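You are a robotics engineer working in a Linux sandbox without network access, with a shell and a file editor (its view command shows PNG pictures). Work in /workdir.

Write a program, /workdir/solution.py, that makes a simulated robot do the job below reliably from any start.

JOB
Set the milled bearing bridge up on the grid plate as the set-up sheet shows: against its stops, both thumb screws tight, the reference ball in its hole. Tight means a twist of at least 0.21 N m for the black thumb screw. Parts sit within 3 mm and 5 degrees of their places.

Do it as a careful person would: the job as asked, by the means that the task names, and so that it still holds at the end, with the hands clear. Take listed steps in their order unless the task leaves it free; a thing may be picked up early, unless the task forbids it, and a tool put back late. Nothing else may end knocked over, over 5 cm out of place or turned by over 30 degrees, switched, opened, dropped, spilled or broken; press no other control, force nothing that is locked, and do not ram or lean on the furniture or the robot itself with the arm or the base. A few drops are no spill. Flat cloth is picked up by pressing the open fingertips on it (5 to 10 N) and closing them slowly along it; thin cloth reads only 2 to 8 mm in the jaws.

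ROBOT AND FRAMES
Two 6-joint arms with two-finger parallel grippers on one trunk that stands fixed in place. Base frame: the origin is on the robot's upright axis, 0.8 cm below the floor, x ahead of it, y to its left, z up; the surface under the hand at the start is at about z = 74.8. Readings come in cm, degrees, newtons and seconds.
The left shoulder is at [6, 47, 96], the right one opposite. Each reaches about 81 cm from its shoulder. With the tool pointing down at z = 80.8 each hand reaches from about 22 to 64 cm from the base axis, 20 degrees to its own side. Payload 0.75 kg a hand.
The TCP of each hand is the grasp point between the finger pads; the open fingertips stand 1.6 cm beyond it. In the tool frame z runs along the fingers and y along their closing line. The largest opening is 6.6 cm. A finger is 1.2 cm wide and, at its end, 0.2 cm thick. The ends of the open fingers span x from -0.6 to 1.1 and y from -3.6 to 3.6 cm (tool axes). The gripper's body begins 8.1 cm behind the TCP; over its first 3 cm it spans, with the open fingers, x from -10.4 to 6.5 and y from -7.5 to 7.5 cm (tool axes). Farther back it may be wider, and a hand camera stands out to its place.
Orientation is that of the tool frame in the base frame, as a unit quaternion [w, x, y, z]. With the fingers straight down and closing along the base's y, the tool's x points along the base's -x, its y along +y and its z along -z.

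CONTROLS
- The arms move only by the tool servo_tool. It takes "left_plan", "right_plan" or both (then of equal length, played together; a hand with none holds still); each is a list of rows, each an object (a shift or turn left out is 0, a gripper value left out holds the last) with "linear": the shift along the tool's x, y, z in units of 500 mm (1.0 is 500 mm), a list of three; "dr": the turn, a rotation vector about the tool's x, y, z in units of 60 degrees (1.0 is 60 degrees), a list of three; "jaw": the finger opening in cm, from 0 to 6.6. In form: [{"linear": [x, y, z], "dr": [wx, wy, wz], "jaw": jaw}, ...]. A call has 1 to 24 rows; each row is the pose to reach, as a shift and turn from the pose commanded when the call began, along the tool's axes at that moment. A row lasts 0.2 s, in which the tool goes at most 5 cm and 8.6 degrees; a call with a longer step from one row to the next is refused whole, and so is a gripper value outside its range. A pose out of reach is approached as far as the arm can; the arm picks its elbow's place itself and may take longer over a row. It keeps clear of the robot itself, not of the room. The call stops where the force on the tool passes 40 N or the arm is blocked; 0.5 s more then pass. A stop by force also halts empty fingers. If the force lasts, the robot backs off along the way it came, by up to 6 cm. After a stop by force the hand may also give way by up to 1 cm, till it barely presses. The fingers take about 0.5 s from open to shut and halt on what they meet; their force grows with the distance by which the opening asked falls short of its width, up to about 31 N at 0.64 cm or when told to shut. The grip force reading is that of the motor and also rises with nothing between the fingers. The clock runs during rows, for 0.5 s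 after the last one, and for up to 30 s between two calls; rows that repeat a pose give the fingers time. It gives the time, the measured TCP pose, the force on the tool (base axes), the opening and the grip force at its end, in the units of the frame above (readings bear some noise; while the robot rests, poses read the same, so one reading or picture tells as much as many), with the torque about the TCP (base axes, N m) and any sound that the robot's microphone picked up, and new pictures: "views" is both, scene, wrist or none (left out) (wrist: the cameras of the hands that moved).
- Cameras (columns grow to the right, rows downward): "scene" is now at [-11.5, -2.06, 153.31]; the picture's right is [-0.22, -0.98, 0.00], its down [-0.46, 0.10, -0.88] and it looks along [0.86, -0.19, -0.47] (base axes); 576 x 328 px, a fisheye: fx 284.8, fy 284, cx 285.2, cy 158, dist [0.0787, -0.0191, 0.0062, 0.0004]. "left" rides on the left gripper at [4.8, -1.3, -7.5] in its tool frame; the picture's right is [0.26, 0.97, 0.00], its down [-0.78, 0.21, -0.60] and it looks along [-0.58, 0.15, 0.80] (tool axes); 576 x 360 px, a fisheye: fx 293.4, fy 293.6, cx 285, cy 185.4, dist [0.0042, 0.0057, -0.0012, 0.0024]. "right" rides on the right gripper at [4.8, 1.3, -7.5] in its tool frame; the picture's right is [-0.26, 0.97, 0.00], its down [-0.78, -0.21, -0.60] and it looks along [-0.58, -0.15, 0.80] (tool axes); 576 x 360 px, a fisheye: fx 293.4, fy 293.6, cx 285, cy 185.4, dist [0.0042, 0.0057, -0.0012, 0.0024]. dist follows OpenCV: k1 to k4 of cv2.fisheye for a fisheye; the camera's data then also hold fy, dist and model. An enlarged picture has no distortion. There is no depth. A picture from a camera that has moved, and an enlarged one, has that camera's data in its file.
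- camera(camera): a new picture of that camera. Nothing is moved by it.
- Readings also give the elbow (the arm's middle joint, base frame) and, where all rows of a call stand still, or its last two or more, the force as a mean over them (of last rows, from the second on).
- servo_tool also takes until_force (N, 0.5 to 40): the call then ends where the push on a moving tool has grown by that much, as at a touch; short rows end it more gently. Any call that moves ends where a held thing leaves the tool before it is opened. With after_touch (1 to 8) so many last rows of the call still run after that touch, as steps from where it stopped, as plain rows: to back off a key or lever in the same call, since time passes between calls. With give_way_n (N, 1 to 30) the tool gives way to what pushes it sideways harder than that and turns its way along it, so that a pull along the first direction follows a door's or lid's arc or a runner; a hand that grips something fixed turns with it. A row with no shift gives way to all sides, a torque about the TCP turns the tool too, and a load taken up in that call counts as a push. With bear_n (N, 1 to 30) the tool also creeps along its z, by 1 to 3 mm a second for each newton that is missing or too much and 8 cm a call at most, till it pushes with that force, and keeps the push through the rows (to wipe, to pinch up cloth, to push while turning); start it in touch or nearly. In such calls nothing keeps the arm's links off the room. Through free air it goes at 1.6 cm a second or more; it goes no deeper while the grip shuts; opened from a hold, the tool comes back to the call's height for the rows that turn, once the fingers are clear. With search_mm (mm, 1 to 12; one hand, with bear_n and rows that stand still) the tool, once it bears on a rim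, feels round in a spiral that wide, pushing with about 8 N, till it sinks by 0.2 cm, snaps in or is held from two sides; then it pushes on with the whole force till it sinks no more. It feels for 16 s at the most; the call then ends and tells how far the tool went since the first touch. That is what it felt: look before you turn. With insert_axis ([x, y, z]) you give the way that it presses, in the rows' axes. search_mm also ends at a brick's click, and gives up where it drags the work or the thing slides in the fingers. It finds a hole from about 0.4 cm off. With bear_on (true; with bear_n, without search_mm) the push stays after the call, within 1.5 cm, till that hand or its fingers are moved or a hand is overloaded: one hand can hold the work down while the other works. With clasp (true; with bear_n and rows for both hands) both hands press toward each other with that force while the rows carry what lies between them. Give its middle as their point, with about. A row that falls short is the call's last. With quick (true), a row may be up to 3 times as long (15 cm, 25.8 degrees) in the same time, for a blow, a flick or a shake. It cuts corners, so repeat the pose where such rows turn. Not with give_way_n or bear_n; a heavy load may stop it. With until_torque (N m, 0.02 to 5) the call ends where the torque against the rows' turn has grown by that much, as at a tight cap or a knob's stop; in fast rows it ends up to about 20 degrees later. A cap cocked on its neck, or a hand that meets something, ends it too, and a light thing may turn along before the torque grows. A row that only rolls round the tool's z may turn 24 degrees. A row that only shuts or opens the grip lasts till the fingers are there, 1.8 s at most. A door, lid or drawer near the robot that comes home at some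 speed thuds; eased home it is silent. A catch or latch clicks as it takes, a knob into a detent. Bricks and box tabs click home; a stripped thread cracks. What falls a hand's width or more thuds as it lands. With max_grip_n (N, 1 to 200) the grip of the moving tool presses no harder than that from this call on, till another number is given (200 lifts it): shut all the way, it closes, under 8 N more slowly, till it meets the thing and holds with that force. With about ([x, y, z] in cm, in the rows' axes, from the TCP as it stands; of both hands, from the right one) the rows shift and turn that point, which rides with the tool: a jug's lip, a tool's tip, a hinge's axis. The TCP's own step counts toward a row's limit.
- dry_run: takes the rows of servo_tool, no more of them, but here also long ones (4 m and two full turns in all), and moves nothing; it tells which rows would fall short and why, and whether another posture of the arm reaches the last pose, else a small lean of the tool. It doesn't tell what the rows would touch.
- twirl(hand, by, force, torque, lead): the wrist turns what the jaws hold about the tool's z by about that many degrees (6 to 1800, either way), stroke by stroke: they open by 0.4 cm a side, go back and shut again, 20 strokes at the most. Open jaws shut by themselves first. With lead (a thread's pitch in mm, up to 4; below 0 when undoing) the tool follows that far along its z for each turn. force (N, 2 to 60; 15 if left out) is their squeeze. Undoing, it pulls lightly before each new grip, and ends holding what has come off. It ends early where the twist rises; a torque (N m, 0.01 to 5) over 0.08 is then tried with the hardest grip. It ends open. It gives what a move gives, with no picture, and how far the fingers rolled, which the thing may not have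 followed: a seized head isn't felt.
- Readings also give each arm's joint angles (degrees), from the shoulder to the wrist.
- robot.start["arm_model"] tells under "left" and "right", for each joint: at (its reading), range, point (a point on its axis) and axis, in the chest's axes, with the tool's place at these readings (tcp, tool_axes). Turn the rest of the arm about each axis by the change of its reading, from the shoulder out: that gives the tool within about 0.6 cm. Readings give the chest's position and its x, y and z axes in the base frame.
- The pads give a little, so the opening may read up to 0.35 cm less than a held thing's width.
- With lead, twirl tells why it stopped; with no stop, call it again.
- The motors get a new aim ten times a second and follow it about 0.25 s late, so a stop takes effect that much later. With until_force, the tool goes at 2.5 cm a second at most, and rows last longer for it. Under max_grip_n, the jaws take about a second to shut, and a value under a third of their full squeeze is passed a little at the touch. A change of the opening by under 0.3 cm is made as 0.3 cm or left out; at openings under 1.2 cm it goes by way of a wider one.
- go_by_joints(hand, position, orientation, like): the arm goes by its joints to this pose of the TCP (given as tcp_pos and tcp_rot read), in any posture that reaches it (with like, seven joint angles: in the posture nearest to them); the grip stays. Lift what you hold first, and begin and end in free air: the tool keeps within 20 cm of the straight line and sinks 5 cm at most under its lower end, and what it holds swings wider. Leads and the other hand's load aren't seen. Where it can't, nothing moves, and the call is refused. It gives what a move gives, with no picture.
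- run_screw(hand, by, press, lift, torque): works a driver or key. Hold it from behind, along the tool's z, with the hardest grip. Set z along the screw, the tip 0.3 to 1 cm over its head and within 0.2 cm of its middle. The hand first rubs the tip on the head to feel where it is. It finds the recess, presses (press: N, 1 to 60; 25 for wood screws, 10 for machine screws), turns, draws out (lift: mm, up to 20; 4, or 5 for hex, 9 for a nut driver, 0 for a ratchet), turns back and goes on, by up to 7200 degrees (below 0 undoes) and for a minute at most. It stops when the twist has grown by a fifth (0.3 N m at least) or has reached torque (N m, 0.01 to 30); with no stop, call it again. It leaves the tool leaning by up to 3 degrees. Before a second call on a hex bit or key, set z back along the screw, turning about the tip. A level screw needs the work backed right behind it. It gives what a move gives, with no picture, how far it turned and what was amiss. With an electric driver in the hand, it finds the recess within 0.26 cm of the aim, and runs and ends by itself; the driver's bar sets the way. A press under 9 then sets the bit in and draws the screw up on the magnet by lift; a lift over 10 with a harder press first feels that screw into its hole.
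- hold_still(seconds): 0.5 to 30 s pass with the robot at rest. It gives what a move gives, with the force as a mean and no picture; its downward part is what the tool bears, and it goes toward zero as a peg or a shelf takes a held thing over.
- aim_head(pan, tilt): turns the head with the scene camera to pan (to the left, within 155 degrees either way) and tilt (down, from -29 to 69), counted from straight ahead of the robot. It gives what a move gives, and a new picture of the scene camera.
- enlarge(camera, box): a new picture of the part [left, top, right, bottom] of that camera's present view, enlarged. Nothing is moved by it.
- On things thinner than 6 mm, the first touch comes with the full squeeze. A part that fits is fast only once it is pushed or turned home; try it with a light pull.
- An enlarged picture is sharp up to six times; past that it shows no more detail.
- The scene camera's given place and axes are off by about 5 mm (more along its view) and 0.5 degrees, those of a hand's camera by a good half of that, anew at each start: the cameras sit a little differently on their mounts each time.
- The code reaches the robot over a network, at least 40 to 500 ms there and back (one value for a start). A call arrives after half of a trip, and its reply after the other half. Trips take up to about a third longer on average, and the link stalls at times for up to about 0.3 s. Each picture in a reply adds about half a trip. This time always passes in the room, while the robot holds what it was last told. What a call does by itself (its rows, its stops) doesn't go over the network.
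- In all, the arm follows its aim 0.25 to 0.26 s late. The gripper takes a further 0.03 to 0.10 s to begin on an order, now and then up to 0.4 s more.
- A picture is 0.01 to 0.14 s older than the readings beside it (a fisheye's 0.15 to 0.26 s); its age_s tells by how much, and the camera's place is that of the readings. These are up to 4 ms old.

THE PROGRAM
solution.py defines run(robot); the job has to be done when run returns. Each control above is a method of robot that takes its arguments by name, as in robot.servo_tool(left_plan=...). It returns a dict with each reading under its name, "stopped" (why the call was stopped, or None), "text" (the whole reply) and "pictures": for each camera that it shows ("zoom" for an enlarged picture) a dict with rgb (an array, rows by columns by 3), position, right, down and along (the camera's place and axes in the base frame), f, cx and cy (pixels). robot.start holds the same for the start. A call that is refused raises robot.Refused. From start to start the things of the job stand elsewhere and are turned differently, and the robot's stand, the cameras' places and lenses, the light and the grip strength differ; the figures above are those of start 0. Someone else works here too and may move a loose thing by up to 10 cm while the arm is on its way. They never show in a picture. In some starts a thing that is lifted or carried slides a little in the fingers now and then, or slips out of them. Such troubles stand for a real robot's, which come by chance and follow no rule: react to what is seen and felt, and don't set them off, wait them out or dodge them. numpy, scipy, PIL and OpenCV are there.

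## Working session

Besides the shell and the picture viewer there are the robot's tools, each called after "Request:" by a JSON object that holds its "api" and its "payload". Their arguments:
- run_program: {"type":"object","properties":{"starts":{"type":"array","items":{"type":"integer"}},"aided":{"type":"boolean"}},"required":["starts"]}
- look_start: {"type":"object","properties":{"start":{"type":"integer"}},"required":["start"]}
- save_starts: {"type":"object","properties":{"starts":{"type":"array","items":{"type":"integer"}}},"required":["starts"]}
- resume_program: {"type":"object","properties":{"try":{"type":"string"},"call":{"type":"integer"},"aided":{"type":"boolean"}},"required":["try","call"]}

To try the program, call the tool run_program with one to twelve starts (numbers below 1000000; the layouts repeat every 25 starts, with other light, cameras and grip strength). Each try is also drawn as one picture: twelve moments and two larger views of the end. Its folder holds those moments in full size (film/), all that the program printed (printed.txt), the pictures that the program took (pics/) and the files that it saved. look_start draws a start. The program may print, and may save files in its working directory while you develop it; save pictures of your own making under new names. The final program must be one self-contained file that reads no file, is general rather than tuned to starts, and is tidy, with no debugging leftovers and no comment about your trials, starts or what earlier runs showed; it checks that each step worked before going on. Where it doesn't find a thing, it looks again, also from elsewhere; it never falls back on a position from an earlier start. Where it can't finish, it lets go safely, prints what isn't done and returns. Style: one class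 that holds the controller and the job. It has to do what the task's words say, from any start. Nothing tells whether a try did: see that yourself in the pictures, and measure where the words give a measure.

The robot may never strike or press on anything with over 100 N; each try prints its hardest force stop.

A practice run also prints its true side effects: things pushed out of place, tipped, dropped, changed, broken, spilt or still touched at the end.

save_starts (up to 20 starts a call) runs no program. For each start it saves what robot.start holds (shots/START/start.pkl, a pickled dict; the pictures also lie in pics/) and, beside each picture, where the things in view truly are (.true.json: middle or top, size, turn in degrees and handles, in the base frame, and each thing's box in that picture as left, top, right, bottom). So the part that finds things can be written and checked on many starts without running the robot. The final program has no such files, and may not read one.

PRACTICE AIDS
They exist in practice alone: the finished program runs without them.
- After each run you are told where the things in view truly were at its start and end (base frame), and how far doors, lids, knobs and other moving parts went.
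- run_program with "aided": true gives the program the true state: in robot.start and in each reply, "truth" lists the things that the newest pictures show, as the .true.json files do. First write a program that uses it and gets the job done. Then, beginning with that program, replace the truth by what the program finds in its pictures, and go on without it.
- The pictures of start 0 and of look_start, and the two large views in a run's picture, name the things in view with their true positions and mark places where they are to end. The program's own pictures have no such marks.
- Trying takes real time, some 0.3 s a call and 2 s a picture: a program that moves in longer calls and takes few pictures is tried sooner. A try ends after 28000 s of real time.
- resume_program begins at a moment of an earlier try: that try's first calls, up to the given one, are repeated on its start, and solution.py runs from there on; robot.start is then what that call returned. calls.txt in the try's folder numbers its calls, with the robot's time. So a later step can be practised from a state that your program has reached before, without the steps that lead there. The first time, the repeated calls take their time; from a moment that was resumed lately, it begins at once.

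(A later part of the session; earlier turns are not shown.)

```bash
cd /workdir && cat dev/src/00_head.py dev/src/10_geom.py dev/src/20_shapes.py dev/src/45_grips.py
```

```text
"""Sets the bearing bridge up on the grid plate, as the set-up sheet shows.

Lengths are in cm and angles in degrees. Poses are 4 x 4 matrices in the plate's frame: origin in the
middle of the hole grid on the plate's top, x from column A to H, y from row 1 to 5, z up.
"""
from itertools import product
from types import SimpleNamespace as Record

import cv2
import numpy as np
from scipy.optimize import least_squares
from scipy.spatial import ConvexHull
from scipy.spatial.transform import Rotation


# ---------------------------------------------------------------- poses

def rot(axis, angle):
    """Rotation matrix about x, y or z; an array of angles gives an array of matrices."""
    angle = np.radians(angle)
    k = "xyz".index(axis)
    i, j = (k + 1) % 3, (k + 2) % 3
    R = np.zeros(np.shape(angle) + (3, 3))
    R[..., k, k] = 1
    R[..., i, i] = R[..., j, j] = np.cos(angle)
    R[..., j, i] = np.sin(angle)
    R[..., i, j] = -R[..., j, i]
    return R


def frame(place=(0, 0, 0), R=np.eye(3)):
    T = np.zeros(np.broadcast_shapes(np.shape(place)[:-1], R.shape[:-2]) + (4, 4))
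    T[..., :3, :3], T[..., :3, 3], T[..., 3, 3] = R, place, 1
    return T


def inverse(T):
    return np.linalg.inv(T)


def at(T, points):
    """Where points, given in the frame T, lie; with an array of frames, for each of them."""
    shift = T[:3, 3] if T.ndim == 2 else T[..., None, :3, 3]
    return np.asarray(points, float) @ np.swapaxes(T[..., :3, :3], -1, -2) + shift


def turn_vector(R):
    return Rotation.from_matrix(R).as_rotvec(degrees=True)


def nudge(numbers):
    """The pose that shifts by the first three numbers and turns by the last three; six() undoes it."""
    return frame(numbers[:3], Rotation.from_rotvec(np.array(numbers[3:], float), degrees=True).as_matrix())


def six(T):
    return np.concatenate([T[..., :3, 3], turn_vector(T[..., :3, :3])], -1)


def length(v):
    return np.linalg.norm(v, axis=-1)


def unit(v):
    return v / (length(v)[..., None] + 1e-12)


def wrap(angle):
    return (angle + 180) % 360 - 180


def bearing(v):
    return np.degrees(np.arctan2(v[..., 1], v[..., 0]))


def lean(T):
    return np.degrees(np.arccos(np.clip(T[2, 2], -1, 1)))


def raised(T, height):
    return frame([0, 0, height]) @ T


def pointing(heading, tilt):
    """Tool orientation: fingers tilted from straight down toward the heading, closing line level."""
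    return rot("z", heading) @ rot("y", -np.asarray(tilt)) @ np.diag([-1.0, 1, -1])


def eased(count):
    """A column of fractions up to 1 that sets off and arrives gently."""
    return (1 - np.cos(np.linspace(0, np.pi, count + 1)[1:, None])) / 2


def between(A, B, step, turn):
    """Poses on the straight way from A (left out) to B."""
    shift, swing = B[:3, 3] - A[:3, 3], turn_vector(B[:3, :3] @ A[:3, :3].T)
    part = eased(int(max(length(shift) / step, length(swing) / turn)) + 2)
    return frame(A[:3, 3] + part * shift, Rotation.from_rotvec(part * swing, degrees=True).as_matrix() @ A[:3, :3])


# ---------------------------------------------------------------- the arms

UPPER_ARM = np.array([5.955, 0, 30.0])
FOREARM, HAND = 30.0, 19.974
FLANGE = np.array([[0, 0, 1.0], [0, 1, 0], [-1, 0, 0]])
LOWEST_AIM = np.array([-173, -100, 17, -173, -103, -173])
HIGHEST_AIM = np.array([173, 69.3, 176, 173, 124, 173])
OPEN = 6.6
SHOULDER = np.array([0, 1.0, 0, 0, 0, 0])
UP = np.array([0, 0, 1.0])
GIVE = np.array([0.6, 0.3, 0.3, 2.0, 1.0, 2.0])          # degrees that a joint yields per N m


def forward(q):
    """Tool pose, counted from the shoulder, at the joint angles q."""
    R = rot("z", q[..., 0]) @ rot("y", q[..., 1])
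    place = R @ UPPER_ARM
    R = R @ rot("y", q[..., 2] - 90)
    place = place + R[..., 0] * FOREARM
    R = R @ rot("x", q[..., 3]) @ rot("y", q[..., 4]) @ rot("x", q[..., 5])
    return frame(place + R[..., 0] * HAND, R @ FLANGE)


def backward(T):
    """Joint angles (elbow up, wrist bent down) for a tool pose, or for as far toward it as the arm reaches."""
    wrist = T[..., :3, 3] - T[..., :3, 2] * HAND
    upper, span = length(UPPER_ARM), np.clip(length(wrist), 10, 60.47)
    crank = np.degrees(np.arctan2(UPPER_ARM[0], UPPER_ARM[2]))
    rise = np.arcsin(unit(wrist)[..., 2]) + np.arccos((upper**2 + span**2 - FOREARM**2) / (2 * upper * span))
    bend = np.arccos((upper**2 + FOREARM**2 - span**2) / (2 * upper * FOREARM))
    waist, shoulder, elbow = bearing(wrist), 90 - crank - np.degrees(rise), 180 + crank - np.degrees(bend)
    M = rot("y", 90 - shoulder - elbow) @ rot("z", -waist) @ T[..., :3, :3] @ FLANGE.T
    wrist = [np.arctan2(M[..., 1, 0], -M[..., 2, 0]), np.arccos(np.clip(M[..., 0, 0], -1, 1)),
             np.arctan2(M[..., 0, 1], M[..., 0, 2])]
    return np.stack([waist, shoulder, elbow, *np.degrees(wrist)], -1)


def weight_torques(q):
    """Torque (N m) with which the arm's own weight turns each joint."""
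    upper, slope = rot("y", q[..., 1]), rot("y", q[..., 1] + q[..., 2] - 90)
    roll = slope @ rot("x", q[..., 3])
    hand = np.cross(roll @ rot("y", q[..., 4]) @ rot("x", q[..., 5]) @ [10.4, 0, 1.7], [0, 0, -0.0944])
    elbow = 4.19 * slope[..., 0, 0] + hand[..., 1]
    shoulder = (upper @ [1.153, 0, 6.752])[..., 0] + elbow
    none = np.zeros_like(elbow)
    return np.stack([none, shoulder, elbow, (hand * roll[..., 0]).sum(-1), (hand * roll[..., 1]).sum(-1), none], -1)


def trailing(torques, way):
    """How far each joint comes to rest from its aim, under these torques, after moving that way."""
    sag = np.array([0, 0.135, 0.11, 0.7, 0.25, 0]) * torques
    friction = np.array([0.12, 0.2, 0.17, 0.13, 0.18, 0.12]) + 0.075 * np.abs(torques)
    return sag - way * friction


def aims_along(start, path):
    """Aims that lead the joints along the path, each ahead of its joint by the sag and the friction."""
    path = np.vstack([start, path])
    steps = np.diff(path, axis=0)
    ways = np.clip(steps / (0.08 * np.abs(steps).max(1, keepdims=True) + 1e-6), -1, 1)
    return path - trailing(weight_torques(path), np.vstack([ways[0], ways]))


def yielding(q, force):
    """How far past the angles q to aim so that the tool pushes with this force (N, along the base's axes)."""
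    moves = forward(q[..., None, :] + 0.01 * np.eye(6))[..., :3, 3] - forward(q)[..., None, :3, 3]
    return GIVE * np.degrees(moves @ force)


def comfort(q):
    """Degrees left to the nearest joint limit, the stretched elbow or the straight wrist; below 0 if there are none."""
    return np.minimum(q - [-150, -60, 24, -140, 16, -160], [150, 66, 150, 140, 115, 160] - q).min(-1)


def sweep(start, end):
    """Joint angles that lead evenly from start (left out) to end."""
    poses = forward(np.linspace(start, end, 11))
    steps = inverse(poses[:-1]) @ poses[1:]
    count = max(length(steps[:, :3, 3]).sum() / 2.2, length(turn_vector(steps[:, :3, :3])).sum() / 4.5,
                np.abs(end - start).max() / 8)
    return start + (end - start) * eased(int(count) + 3)


# ---------------------------------------------------------------- shapes

COLOURS = [None, "blue", "red", "yellow", "black"]


def solid(points, colour=None):
    """Convex solid: its planes, and its edges with the normals of the two faces that meet there."""
    points = np.asarray(points, float)
    hull = ConvexHull(points)
    ends, faces = [], []
    for face, neighbours in enumerate(hull.neighbors):
        for k, other in enumerate(neighbours):
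            normals = hull.equations[[face, other], :3]
            if face < other and normals[0] @ normals[1] < 0.9999:
                ends.append(points[np.delete(hull.simplices[face], k)])
                faces.append(normals)
    middle = (points.min(0) + points.max(0)) / 2
    return Record(planes=np.unique(hull.equations.round(5), axis=0), ends=np.array(ends), faces=np.array(faces),
                  corners=points[hull.vertices], middle=middle, radius=length(points - middle).max(),
                  colour=COLOURS.index(colour))


def box(xs, ys, zs, colour=None, bevel=0.0):
    corners = np.array(list(product(xs, ys, zs)), float)
    inward = np.sign(corners.mean(0) - corners) * bevel
    return solid(np.concatenate([corners + inward * way for way in 1 - np.eye(3)]), colour)


def circle(radius, x, y, z, count=32):
    return rot("z", np.arange(count) * 360 / count) @ [radius * 1.002, 0, 0] + [x, y, z]


def turned(profile, colour=None, x=0, y=0):
    """Solid of revolution about an upright axis, from pairs of radius and height."""
    return solid(np.concatenate([circle(radius, x, y, z) for radius, z in profile]), colour)


def shape(*solids, rings=()):
    """A thing's solids, and the rims (radius, x, y, z) of the holes in its top."""
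    corners = np.concatenate([piece.corners for piece in solids])
    skin = np.concatenate([np.linspace(*piece.ends.swapaxes(0, 1), 12).reshape(-1, 3) for piece in solids])
    return Record(solids=solids, rings=rings, corners=corners, middle=(corners.min(0) + corners.max(0)) / 2,
                  skin=skin[np.unique(skin.round(), axis=0, return_index=True)[1]])


def finger(side, gap):
    outline = [(-0.22, 1.6, 0, 0.15), (0.78, 1.6, 0, 0.15), (-2.3, -3.6, 0.52, 2.5), (1.75, -3.6, 0.52, 2.5),
               (-2.95, -5.2, 0.68, 2.75), (2.04, -5.2, 0.68, 2.75)]
    blade = [(x, side * (gap / 2 + y), z) for x, z, *faces in outline for y in faces]
    root = box((-2.95, 2.75), (side * (gap / 2 + 0.6), side * (gap / 2 + 2.8)), (-7.0, -4.0))
    return solid(blade), root


SPIGOT = turned([(0.26, -1.1), (0.39, -0.95), (0.39, 0)])
SHAPES = {
    "support": shape(turned([(0.75, 0), (0.8, 0.05), (0.8, 1.85), (0.72, 2.0)], "blue"), SPIGOT),
    "pin": shape(turned([(0.55, 0), (0.6, 0.05), (0.6, 3.75), (0.45, 4.0)], "red"), SPIGOT),
    "ball": shape(turned([(1.25 * np.sin(a), 4.7 - 1.25 * np.cos(a)) for a in np.linspace(0.1, 3.04, 16)]),
                  turned([(0.81, 0), (0.81, 1.71)]), turned([(0.81, 1.71), (0.35, 2.62)]),
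                  turned([(0.35, 2.3), (0.35, 3.6)]), SPIGOT),
    "clamp": shape(box((-0.9, 5.4), (-1, 1), (3.2, 4.2), "yellow", 0.1),
                   box((-0.9, 0.9), (-1, 1), (0, 3.25), "yellow", 0.05),
                   SPIGOT, rings=[(0.45, 3, 0, 4.08), (0.58, 3, 0, 4.2)]),
    "screw": shape(turned([(1.39, 0.83), (1.39, 2.15)], "black"), turned([(0.78, 0), (0.78, 0.9)], "black"),
                   turned([(0.3, -4.7), (0.39, -4.58), (0.39, 0.1)])),
    "bridge": shape(box((-6.83, 6.83), (-2.87, 2.87), (0, 1.2)), turned([(2.15, 1.2), (2.15, 3.15), (2.07, 3.23)], x=2.07),
                    box((-1.83, 0.3), (-0.37, 0.37), (1.2, 2.22)),
                    rings=[(1.31, 2.07, 0, 3.23), (0.49, -3.02, 1.31, 1.2), (0.49, -3.02, -1.31, 1.2)]),
}
ROUND = ("support", "pin", "ball", "screw")
PLATE = shape(box((-13.3, 13.3), (-8.8, 8.3), (-3, 0)))
BENCH = -2.05
GROUND = shape(box((-150, 150), (-100, 100), (-20, 0)))
HOLES = {f"{letter}{row + 1}": np.array([3 * (column - 3.5), 3 * (row - 2), 0])
         for column, letter in enumerate("ABCDEFGH") for row in range(5)}
GRID = np.array(list(HOLES.values()))
BORE, CHAMFER = 0.41, 0.1


def body(form, pose=np.eye(4)):
    return Record(shape=form, pose=pose)


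def fingers(gap, pose):
    return body(shape(*finger(1, gap), *finger(-1, gap)), pose)


def distance_to(bodies, points, far=3.8):
    """Distance of each point from the nearest body (below 0 inside), cut off at far."""
    flat = points.reshape(-1, 3)
    nearest = np.full(len(flat), far)
    for thing in bodies:
        local = at(inverse(thing.pose), flat)
        for piece in thing.shape.solids:
            near = np.flatnonzero(length(local - piece.middle) < piece.radius + far)
            outside = (local[near] @ piece.planes[:, :3].T + piece.planes[:, 3]).max(1)
            nearest[near] = np.minimum(nearest[near], outside)
    return nearest.reshape(points.shape[:-1])


def hidden_by(bodies, eye, points, margin):
    """Which points the bodies, grown by the margin, hide from the eye."""
    hidden = np.zeros(len(points), bool)
    for thing in bodies:
        back = inverse(thing.pose)
        start, ends = at(back, eye), at(back, points)
        for piece in thing.shape.solids:
            offset = piece.middle - start
            if (unit(ends - start) @ offset).max() ** 2 < offset @ offset - (piece.radius + 0.2) ** 2:
                continue
            height = piece.planes[:, :3] @ start + piece.planes[:, 3] - margin
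            slope = (ends - start) @ piece.planes[:, :3].T
            cut = -height / np.where(np.abs(slope) < 1e-9, 1e-9, slope)
            enter, leave = np.where(slope < 0, cut, 0).max(1), np.where(slope >= 0, cut, 1).min(1)
            hidden |= enter < np.minimum(leave, 1 - 3 * max(margin, 0) / length(ends - start))
    return hidden


def outline(thing, eye, count):
    """Points on the thing's edges that face the eye, in its own frame.

    With each come the edge's direction, the way out of the silhouette (zero on inner edges) and its colour.
    """
    eye = at(inverse(thing.pose), eye)
    edges = []
    for piece in thing.shape.solids:
        facing = np.einsum("efk,ek->ef", piece.faces, eye - piece.ends[:, 0]) > 0
        rim = facing[:, 0] != facing[:, 1]
        keep = rim | facing.all(1) & ((piece.faces[:, 0] * piece.faces[:, 1]).sum(1) < 0.85)
        edges.append((piece.ends[keep], (piece.faces.sum(1) * rim[:, None])[keep], np.full(keep.sum(), piece.colour)))
    for radius, x, y, z in thing.shape.rings:
        if eye[2] > z + 1:
            ring = circle(radius, x, y, z)
            edges.append((np.stack([ring, np.roll(ring, 1, 0)], 1), np.zeros_like(ring), np.zeros(len(ring), int)))
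    ends, out, colours = (np.concatenate(part) for part in zip(*edges))
    spans = ends[:, 1] - ends[:, 0]
    total = np.cumsum(length(spans))
    marks = (np.arange(count) + 0.5) * total[-1] / count
    k = np.searchsorted(total, marks)
    return ends[k, 1] - unit(spans[k]) * (total[k] - marks)[:, None], unit(spans[k]), out[k], colours[k]


# ---------------------------------------------------------------- the set-up sheet, and ways to hold and rest the parts

SHEET = ([("support", hole, frame(HOLES[hole])) for hole in ("C3", "F3", "D2")]
         + [("pin", hole, frame(HOLES[hole])) for hole in ("C4", "F4", "B2")]
         + [("bridge", "the stops", frame([-0.05, -0.5, 2]))]
         + [("clamp", hole, frame(HOLES[hole], rot("z", yaw))) for hole, yaw in (("A3", 0), ("H3", 180))]
         + [("screw", hole, frame(HOLES[hole] + [0, 0, 4.2])) for hole in ("B3", "G3")]
         + [("ball", "H5", frame(HOLES["H5"]))])
PITCH, THREAD = 0.125, 0.5          # the thumb screws' pitch, and how far they go in by turning
TWIST = 0.22                        # N m that a tight thumb screw has to withstand
BRIDGE_WEIGHT = 1.6                 # N
RACKED = ("support", "pin", "ball")

# Where a part is held: the point, the hand's heading, how far the fingertips pass the point, and the width there.
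HOLDS = {"support": [((0, 0, 1.45), 0, 0.9, 1.6)],
         "pin": [((0, 0, 2.9), 0, 1.3, 1.2)],
         "ball": [((0, 0, 4.7), 0, 1.4, 2.4)],
         "screw": [((0, 0, 1.6), 0, 0.9, 2.8)],
         "bridge": [((2.07, 0, 2.6), heading, 1.0, 4.4) for heading in range(0, 360, 10)],
         "clamp": [((1.2, 0, 3.8), 0, 1.1, 2.0), ((1.2, 0, 3.8), 180, 1.1, 2.0),
                   ((2.25, 0, 4.0), 90, 0.45, 6.3), ((2.25, 0, 4.0), 270, 0.45, 6.3)]}
# Roll and pitch in which a part lies still on a flat top.
RESTS = {"support": [(0, 90), (0, 180)], "pin": [(0, 90)], "ball": [(0, 84.6)], "screw": [(0, 79.3), (0, 180)],
         "bridge": [(0, 0)], "clamp": [(90, 0), (-90, 0), (0, 39), (0, -90), (0, 180)]}
# Height of a part's origin in its holder, and in a spare hole of the plate.
STORED = {"support": -0.3, "pin": -0.3, "ball": -0.3, "clamp": -0.3, "screw": 3.4, "bridge": BENCH}
PLUGGED = {"support": 0, "pin": 0, "ball": 0, "clamp": 0, "screw": 3.3}
TIPS = np.array([0.28, 0, 1.6])     # between the fingertips, in the tool's frame


def hand_balls(gap):
    """Balls (x, y, z and radius, in the tool's frame) that stand for the hand at this opening."""
    blade = [(x, gap / 2 + y, 1.6 - back, 0) for back in (0, 0.7, 1.5, 2.5, 3.7, 5.2, 6.8)
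             for x in np.linspace(-0.22 - 0.4 * back, 0.78 + 0.19 * back, 2 if back < 1 else 3)
             for y in (0.1 * back, min(0.15 + 0.45 * back, 2.75))]
    housing = [(-0.2, 1.5, -9, 1.9), (-0.2, 4, -9, 1.9), (-0.2, 6.2, -9, 2.0), (5.3, 1.4, -8.25, 1.7),
               (-9.6, 1, -11.3, 2.4), (0, 1.5, -14, 2.4), (0, 1.5, -19, 2.4)]
    half = np.array(blade + housing)
    return np.vstack([half, half * [1, -1, 1, 1]])


def clearance(bodies, tools, balls):
    return (distance_to(bodies, at(tools, balls[..., :3])) - balls[..., 3]).min(-1)


def grip_at(pose, width, cost):
    """A grip: the tool's pose in the part's frame, the part's width there, and how awkward it is."""
    opening = min(width + 1.4, OPEN)
    return Record(pose=pose, width=width, opening=opening, balls=hand_balls(opening), cost=cost + (opening == OPEN))


def grips_for(kind):
    grips = []
    for (point, heading, reach, width), tilt, side, shallow in product(
            HOLDS[kind], (5, 18, 30, 38, 45, 52, 90, 128, 140), (1, -1), (False, True)):
        pose = frame(point, pointing(heading, side * tilt)) @ frame([0, 0, 0.25 if shallow else reach] - TIPS)
        if clearance([body(SHAPES[kind])], pose, hand_balls(width + 0.3)) > 0.06:
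            grips.append(grip_at(pose, width, min((tilt - 22) ** 2 / 700, 2) + 2 * shallow + (side < 0)))
    return grips


def rests(kind, ground, step):
    """The poses, at all yaws, in which a part may lie at the origin of a top at that height."""
    form = SHAPES[kind]
    turns = [rot("z", yaw) @ rot("y", pitch) @ rot("x", roll)
             for roll, pitch in RESTS[kind] for yaw in range(0, 1 if pitch == 180 and kind in ROUND else 360, step)]
    return [frame([*-(R @ form.middle)[:2], ground - (form.corners @ R[2]).min()], R) for R in turns]


def holder(kind, pose):
    """The piece of its holder round a stored part."""
    if kind == "clamp":
        return body(shape(box((-2.5, 7.2), (-3.5, 3.5), (-3, 0)), box((4.2, 5.55), (-2.7, 2.7), (0, 3.2))), pose)
    return body(shape(box((-2.7, 2.7), (-3.5, 3.5), (-7, 0))), frame(pose[:3, 3]))


def alike(kind, pose):
    """The poses of a part that cannot be told from this one."""
    return pose @ frame(R=rot("z", np.arange(0, 360 if kind in ROUND else 1, 10)))


def stop_gaps(goal, pose):
    """How far the bridge at this pose stays off each of the pins that it touches at its goal."""
    points = np.array([[-6.85, -2.5, 0.6], [-4.45, 2.9, 0.6], [4.55, 2.9, 0.6]])
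    return ((at(inverse(goal) @ pose, points) - points) * [[1, 0, 0], [0, -1, 0], [0, -1, 0]]).sum(1)


def level_pivot(thing):
    """A frame at the thing's middle with the plate's axes, given in the thing's frame."""
    return frame(thing.shape.middle, thing.pose[:3, :3].T)
```

```bash
cd /workdir && cat dev/src/50_control.py dev/src/60_see.py
```

```text
# ---------------------------------------------------------------- the controller and the job

class SetUp:
    """The controller and the job. A step that does not work raises RuntimeError and is tried again."""

    def __init__(self, robot):
        self.robot = robot
        self.arms = [Record(name=name, side=side, root=np.eye(4), offset=np.zeros(6), flex=np.zeros(6), fix=np.eye(4),
                            shoulder=np.add(robot.start["chest position"], robot.start["arm_model"][name]["point"][1]),
                            lens=picture(robot.start["pictures"][name]), views=[],
                            aim=None, jaw=OPEN, wide=OPEN, load=None, parked=False)
                     for name, side in (("left", 1), ("right", -1))]
        self.note(robot.start)
        for arm in self.arms:
            arm.mount = arm.told_mount = inverse(arm.told) @ arm.lens.given
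        self.base = None                # the robot's base frame
        self.scene = None               # the head camera's view
        self.fixed = [body(PLATE), body(GROUND, frame([0, 0, BENCH]))]
        self.fences = [body(GROUND, frame([0, 8.5, BENCH], rot("x", 63)))]      # the sheets that stand behind the plate
        self.parts = [Record(kind=kind, shape=SHAPES[kind], grips=grips_for(kind),
                             pose=None, home=None, last=None, in_hand=None, goal=None) for kind, _, _ in SHEET]

    # ------------------------------------------------------------ readings

    def call(self, control, **arguments):
        try:
            reply = getattr(self.robot, control)(**arguments)
        except self.robot.Refused as refusal:
            raise RuntimeError(f"{control} was refused: {refusal}") from refusal
        self.note(reply)
        return reply

    def note(self, reply):
        for arm in self.arms:
            if f"{arm.name}_tcp_pos" in reply:
                w, *xyz = reply[f"{arm.name}_tcp_rot"]
                arm.told = frame(reply[f"{arm.name}_tcp_pos"], Rotation.from_quat([*xyz, w]).as_matrix())
                arm.q = backward(frame(-arm.shoulder) @ arm.told)
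                arm.gap = reply[f"{arm.name}_finger_gap"]
                arm.wrench = np.r_[reply[f"{arm.name}_wrist_force"], reply[f"{arm.name}_ft_torque"]]

    def tool(self, arm, q=None):
        """Where the tool truly is when the joints read q."""
        q = arm.q if q is None else q
        return arm.fix @ arm.root @ forward(q + arm.offset + arm.flex * weight_torques(q))

    def joints(self, arm, T):
        """What the joints read when the tool truly is at T."""
        q = backward(inverse(arm.fix @ arm.root) @ T) - arm.offset
        return q - arm.flex * weight_torques(q)

    # ------------------------------------------------------------ moving

    def jump(self, arm, q):
        """Sends the arm to the aim q by an absolute order, so that its aim is known afterwards."""
        T = frame(arm.shoulder) @ forward(q)
        like = np.insert(q * [-arm.side, 1, 1, -arm.side, 1, -arm.side], 2, 0)
        self.call("go_by_joints", hand=arm.name, position=T[:3, 3].tolist(), like=like.tolist(),
                  orientation=np.roll(Rotation.from_matrix(T[:3, :3]).as_quat(), 1).tolist())
        arm.aim = np.array(q, float)

    def steady(self, arm):
        """Makes the arm's aim known again after a stop."""
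        self.jump(arm, arm.q - trailing(weight_torques(arm.q), 0))

    def play(self, arm, rows, **options):
        """Runs rows of joint aims and jaw openings. Tells whether the twist ended them."""
        steps, last = [], arm.aim
        for aim, jaw in rows:
            aim = np.clip(aim, LOWEST_AIM, HIGHEST_AIM)
            step = inverse(forward(last)) @ forward(aim)
            count = int(max(length(step[:3, 3]) / 4.5, length(turn_vector(step[:3, :3])) / 7.5)) + 1
            steps += [(last + (aim - last) * (k + 1) / count, jaw) for k in range(count)]
            last = aim
        arm.parked = False
        for first in range(0, len(steps), 24):
            part = steps[first:first + 24]
            moves = inverse(forward(arm.aim)) @ forward(np.array([aim for aim, _ in part]))
            plan = [{"linear": (T[:3, 3] / 50).tolist(), "dr": (turn_vector(T[:3, :3]) / 60).tolist(), "jaw": float(jaw)}
                    for T, (_, jaw) in zip(moves, part)]
            reply = self.call("servo_tool", **{f"{arm.name}_plan": plan}, **options)
            arm.aim, arm.jaw = part[-1]
            if reply["stopped"]:
                for each in self.arms:
                    each.aim = each.q
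                if "until_torque" not in options:
                    raise RuntimeError(f"the {arm.name} arm was stopped: {reply['stopped']}")
                return True
        return False

    def aims(self, arm, path):
        weight = BRIDGE_WEIGHT if arm.load and arm.load.kind == "bridge" else 0
        return list(aims_along(arm.q, path) + yielding(np.vstack([arm.q, path]), [0, 0, weight]))

    def drive(self, arm, path, jaw=None):
        self.play(arm, [(aim, arm.jaw if jaw is None else jaw) for aim in self.aims(arm, path)])

    def line(self, arm, *poses, pace=0.6):
        """Joint angles that lead the tool straight from each pose to the next, by about pace cm a row."""
        legs = [between(A, B, pace, 4 * pace) for A, B in zip(poses, poses[1:]) if not np.allclose(A, B)]
        return self.joints(arm, np.concatenate([*legs, poses[-1][None]]))

    def glide(self, arm, *poses, pace=0.6):
        self.drive(arm, self.line(arm, self.tool(arm), *poses, pace=pace))

    def jaws(self, arm, jaw, **options):
        self.play(arm, [(arm.aim, jaw)] * 2, **options)

    def bodies(self, without):
        return self.fixed + [part for part in self.parts if part.pose is not None and part is not without]

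    def travel(self, arm, T, jaw=None):
        """Goes up, across and down to T, no higher than it takes to clear everything."""
        for other in self.arms:
            if other is not arm:
                self.park(other)
        here, balls = self.tool(arm), hand_balls(max(arm.gap, jaw or 0))
        if arm.load:
            balls = np.vstack([balls, np.pad(at(arm.load.in_hand, arm.load.shape.skin), ((0, 0), (0, 1)))])
        for level in min(here[2, 3], T[2, 3]) + np.arange(0, 16, 1.5):
            A, B = (raised(X, max(level - X[2, 3], 0)) for X in (here, T))
            start, end = self.joints(arm, A), self.joints(arm, B)
            if clearance(self.bodies(None) + self.fences, self.tool(arm, np.linspace(start, end, 40)), balls).min() > 1.3:
                break
        self.drive(arm, np.vstack([self.line(arm, here, A, pace=1.2), sweep(start, end), self.line(arm, B, T, pace=1.2)]), jaw)

    def settle(self, arm, T, point, slack, height=0.7, way=UP):
        """Comes down to T; where that point of the tool ends beside the way through its place, it tries again."""
        aimed = T
        for attempt in range(6):
            self.glide(arm, raised(aimed, height), aimed, pace=0.5)
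            miss = at(T, point) - at(self.tool(arm), point)
            aside = miss - way * miss[2] / way[2]
            if max(abs(T[:3, 1] @ aside) / slack, length(aside) / max(slack, 0.12)) < 1 + attempt / 5:
                break
            aimed = frame(miss / (attempt + 1.7)) @ aimed

    def sink(self, arm, height, push=0.0, short=0.65):
        """Goes on straight down till the TCP is at that height, and presses for a moment with that force."""
        here = self.tool(arm)
        path = self.line(arm, here, raised(here, height - here[2, 3]), pace=0.35)
        aims = self.aims(arm, path)
        if push:
            aims[-1:-1] = [aims[-2] + yielding(path[-1], -push * part * UP) for part in (0.5, 1, 1, 1, 0.3)]
        self.play(arm, [(aim, arm.jaw) for aim in aims])
        if self.tool(arm)[2, 3] > height + short:
            raise RuntimeError(f"the {arm.name} hand did not get down")

    def dip(self, arm, angle):
        """Lowers the arm by the shoulder alone: joints that stick and slip in turn would make the tool waver."""
        path = arm.q + SHOULDER * angle * np.vstack([eased(4), 1])
        self.play(arm, [(np.where(SHOULDER, aim, arm.aim), arm.jaw) for aim in self.aims(arm, path)])

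    def rise(self, arm):
        here = self.tool(arm)
        if arm.views and here[2, 3] < 13:
            self.glide(arm, raised(here, 14 - here[2, 3]), pace=1.0)

    def park(self, arm):
        if not arm.parked:
            self.rise(arm)
            self.jump(arm, np.array([60.0 * arm.side, -30, 118, 0, 90, 0]))
            arm.parked, arm.fix = True, np.eye(4)

    # ------------------------------------------------------------ looking

    def snap(self, arm):
        shot = picture(self.call("camera", camera=arm.name)["pictures"][arm.name])
        shot.camera, shot.pose, shot.screens = arm.name, self.tool(arm) @ arm.mount, [fingers(arm.gap, self.tool(arm))]
        return shot

    def view(self, arm):
        """The hand camera's present view, without a new picture."""
        return Record(**dict(vars(arm.lens), camera=arm.name, given=arm.told @ arm.told_mount,
                             pose=self.tool(arm) @ arm.mount, screens=[fingers(arm.gap, self.tool(arm))]))

    def zoom(self, view, points, border=8):
        """An enlarged picture of the part of this view that shows the points."""
        spots = pixels(view, points)
        size = np.array(view.rgb.shape[1::-1])
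        side = int(np.clip(np.ptp(spots, axis=0).max() + 2 * border, 96, size[1]))
        corner = np.clip((spots.min(0) + spots.max(0) - side) / 2, 0, size - side).astype(int)
        reply = self.call("enlarge", camera=view.camera, box=[*corner.tolist(), *(corner + side).tolist()])
        shot = picture(reply["pictures"]["zoom"])
        shot.camera, shot.screens = view.camera, view.screens
        shot.pose = view.pose @ frame(R=view.given[:3, :3].T @ shot.given[:3, :3])
        return shot

    def turn_head(self, pan, tilt):
        shot = picture(self.call("aim_head", pan=float(pan), tilt=float(tilt))["pictures"]["scene"])
        shot.camera, shot.pose = "scene", shot.given
        return shot

    def find_plate(self):
        """Finds the grid plate with the head's camera."""
        for tilt, pan in product((52, 44), (0, -45, 45, -80, 80)):
            view = self.turn_head(pan, tilt)
            guesses = plate_guesses(view, 76)
            for plate in [T for T in guesses if abs(bearing(T[:3, 3] - view.given[:3, 3]) - pan) < 27][:2]:
                view.pose = inverse(plate) @ view.given
                shot = self.zoom(view, GRID)
                match = search_grid(shot, shot.pose, np.zeros(3), [1.2, 1.8, 0.5], [0.3, 0.3, 3])
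                if match and match.used.sum() >= 36:
                    view.pose = match.pose @ inverse(shot.pose) @ view.pose
                    plate = view.given @ inverse(view.pose)
                    self.scene, self.base = view, inverse(frame(plate[:3, 3], rot("z", bearing(plate[:3, 0]))))
                    self.fences.append(body(shape(box((-40, 19), (-63, 63), (78.5, 85))), self.base))     # the robot's deck
                    return
        raise RuntimeError("the grid plate was not found")

    def vantage(self, arm, point, swerve, tilt, roll, distance):
        """A pose of the tool from which the hand's camera sees the point, or None."""
        R = pointing(bearing(point - arm.root[:3, 3]) + swerve, tilt) @ rot("z", roll)
        T = frame(point - at(frame(R=R) @ arm.mount, [0, -0.12 * distance, distance]), R)
        T[2, 3] = max(T[2, 3], 11)
        for _ in range(12):
            if comfort(self.joints(arm, T)) > 0 and clearance(self.fences, T, hand_balls(OPEN)) > 1:
                return T
            T[:2, 3] += 1.5 * unit(arm.root[:2, 3] - T[:2, 3])
        return None

    def calibrate(self, arm):
        """Fits the arm's stand, its joints' errors and its camera's seat to all its views of the grid."""
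        q = np.array([view.q for view in arm.views])
        seen = inverse(np.array([view.pose for view in arm.views]))
        floor = np.diag([0.015] * 3 + [0.05] * 3) ** 2
        weights = inverse(np.linalg.cholesky(np.array([view.spread + floor for view in arm.views])))
        doubt = np.r_[0.8, 0.8, 0.8, 0.1, 0.1, 0.6, 1, 1, 1, 3, 3, 3, 0, 0.05, 0.05, 0.2, 0.2, 0, [0.3] * 6]

        def misfit(x):
            stand, arm.offset, arm.flex, seat = (x * doubt).reshape(4, 6)
            arm.root, arm.mount = nudge(stand) @ self.base @ frame(arm.shoulder), arm.told_mount @ nudge(seat)
            return np.r_[(weights @ six(seen @ self.tool(arm, q) @ arm.mount)[..., None]).ravel(), x]

        misfit(least_squares(misfit, np.zeros(24)).x)

    def learn_arm(self, arm):
        """Looks at the empty plate from several sides to learn where this hand truly goes."""
        arm.root = self.base @ frame(arm.shoulder)
        if length(arm.root[:2, 3]) > 92:
            return
        for way in ((0, 10, 0, 24), (35, 12, 0, 25), (-35, 12, 0, 25), (0, 22, 0, 36),
                    (0, 15, 45, 24), (0, 15, -45, 24), (0, 30, 0, 15)):
            T = self.vantage(arm, np.zeros(3), *way)
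            if T is None:
                continue
            self.travel(arm, T, OPEN)
            shot = self.snap(arm)
            doubt = 0.4 if arm.views else 1
            match = search_grid(shot, shot.pose, self.tool(arm)[:3, 3], [0.6 * doubt] * 3, [2.5 * doubt] * 3)
            if match and match.used.sum() >= 18:
                match.q = arm.q
                arm.views.append(match)
                self.calibrate(arm)

    def hands(self):
        return [arm for arm in self.arms if len(arm.views) >= 4]

    def check_grid(self, arm):
        """Corrects the hand's place by the holes that it sees from where it is, and gives that picture."""
        shot = self.snap(arm)
        match = match_grid(shot, *dark_spots(shot), shot.pose, (8, 4, 2))
        if match and match.used.sum() >= 6 and match.error < 0.6:
            doubt = np.diag([0.1] * 3 + [0.2] * 3) ** 2
            pose = shot.pose @ nudge(doubt @ inverse(doubt + 2 * match.spread) @ six(inverse(shot.pose) @ match.pose))
            arm.fix, shot.pose = pose @ inverse(shot.pose) @ arm.fix, pose
        return shot

    def look_at(self, arm, part, pose, doubt, pivot):
        """The pose, near the expected one, in which the hand's camera shows the part; None if it does not."""
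        shot = self.zoom(self.view(arm), at(pose, part.shape.skin), 8 + 40 * doubt[0])
        best = None
        for width in (1, 2.5, 1.5):
            fit = fit_body(body(part.shape, best.pose if width == 1.5 else pose), [shot], width * np.array(doubt),
                           self.bodies(part), pivot)
            if best is None or fit.merit > best.merit + 0.02:
                best = fit
            if best.merit > 0.68:
                break
        return best.pose if best.merit > 0.42 else None

    def spot(self, arm, part, doubt):
        """Measures where a part rests."""
        part.last = part.pose
        part.pose = self.look_at(arm, part, part.pose, [doubt, doubt, 0.15, 1.5, 1.5, 3], level_pivot(part))
        if part.pose is None:
            raise RuntimeError(f"the {part.kind} is not where it was expected")

    def spot_in_hand(self, arm, part):
        """Measures how a part sits in the fingers."""
        pose = self.look_at(arm, part, self.tool(arm) @ part.in_hand, [0.18, 0.08, 0.18, 1.5, 5, 1.5],
                            inverse(part.in_hand) @ frame(TIPS / 2))
        if pose is None:
            raise RuntimeError(f"the {part.kind} is not seen in the fingers")
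        part.in_hand = inverse(self.tool(arm)) @ pose

    def survey(self, near):
        """Pictures of the bench, nearest to that place first: from the head's camera, then from the hands'."""
        def places(us, vs):
            return sorted((np.array([u, v, 0.0]) for u in us for v in vs), key=lambda place: length(place - near))

        for arm in self.arms:
            self.park(arm)
        for place in places((-27, 0, 27), (-8,)) + places((-36, -12, 12, 36), (-20,)):
            yield self.zoom(self.scene, [place])
        for place in places((-30, -10, 10, 30), (-18, 0)):
            ways = product(sorted(self.hands(), key=lambda arm: length(arm.root[:3, 3] - place)), (-10, -30, -50))
            for arm, tilt in ways:
                T = self.vantage(arm, place, 0, tilt, 0, 24)
                if T is not None:
                    self.travel(arm, T, OPEN)
                    yield self.snap(arm)
                    break

    def pick_out(self, shot, parts):
        """Gives these parts of one kind the poses in which the picture shows such parts, as far as it does."""
        kind, form, fresh = parts[0].kind, parts[0].shape, parts[0].last is None
        heights = {(STORED[kind], STORED[kind])} | (set() if fresh else {(parts[0].goal[2, 3], 0)})
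        stances = [(frame([0, 0, height], rot("z", yaw)), ground)
                   for height, ground in heights for yaw in range(0, 1 if kind in ROUND else 360, 10)]
        if not fresh:
            stances += [(pose, ground) for ground in (BENCH, 0) for pose in rests(kind, ground, 10)]
            stances += [(frame(0.7 * UP, rot("z", yaw) @ rot("y", tilt)), 0)
                        for yaw in range(0, 360, 30) for tilt in (10, 22) if kind in RACKED]

        def wanted(places, ground):
            beside = distance_to([self.fixed[0], *self.fixed[2:]], places * [1, 1, 0] - [0, 0, 1.5])
            return (places[:, 1] < 8.5) & (fresh | (beside > -1 if ground == BENCH else beside < 1))

        def apart(A, B):
            return length(at(A, form.skin) - at(B, form.skin)).max()

        known = [part for part in self.parts if part.pose is not None]
        tried, fits = [], []
        for merit, pose, ground in sightings(form, stances, shot, wanted):
            if merit < 0.5 or len(tried) > len(parts) + 3:
                break
            if all(apart(pose, other) > 2.5 for other in tried) and distance_to(known, at(pose, form.middle)) > 0.8:
                tried.append(pose)
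                thing, loose = body(form, pose), 0 if fresh else 1
                fits.append(fit_body(thing, [shot], [0.25, 0.25, 0.05 + 0.15 * loose, 2 * loose, 2 * loose, 5],
                                     [body(GROUND, frame([0, 0, ground])), *known], level_pivot(thing)))
        waiting = list(parts)
        for fit in sorted(fits, key=lambda fit: -fit.merit):
            if waiting and fit.merit > 0.57 and all(length(at(fit.pose, form.middle) - at(part.pose, form.middle)) > 2
                                                    for part in self.parts if part.kind == kind and part.pose is not None):
                waiting.pop().pose = fit.pose
                if fresh and kind != "bridge":
                    self.fixed.append(holder(kind, fit.pose))

    def find(self, parts):
        """Looks for these parts till all are found or there is nowhere left to look from."""
        for shot in self.survey(np.zeros(3) if parts[0].last is None else parts[0].last[:3, 3]):
            for kind in SHAPES:
                missing = [part for part in parts if part.kind == kind and part.pose is None]
                if missing:
                    self.pick_out(shot, missing)
            if all(part.pose is not None for part in parts):
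                return
```

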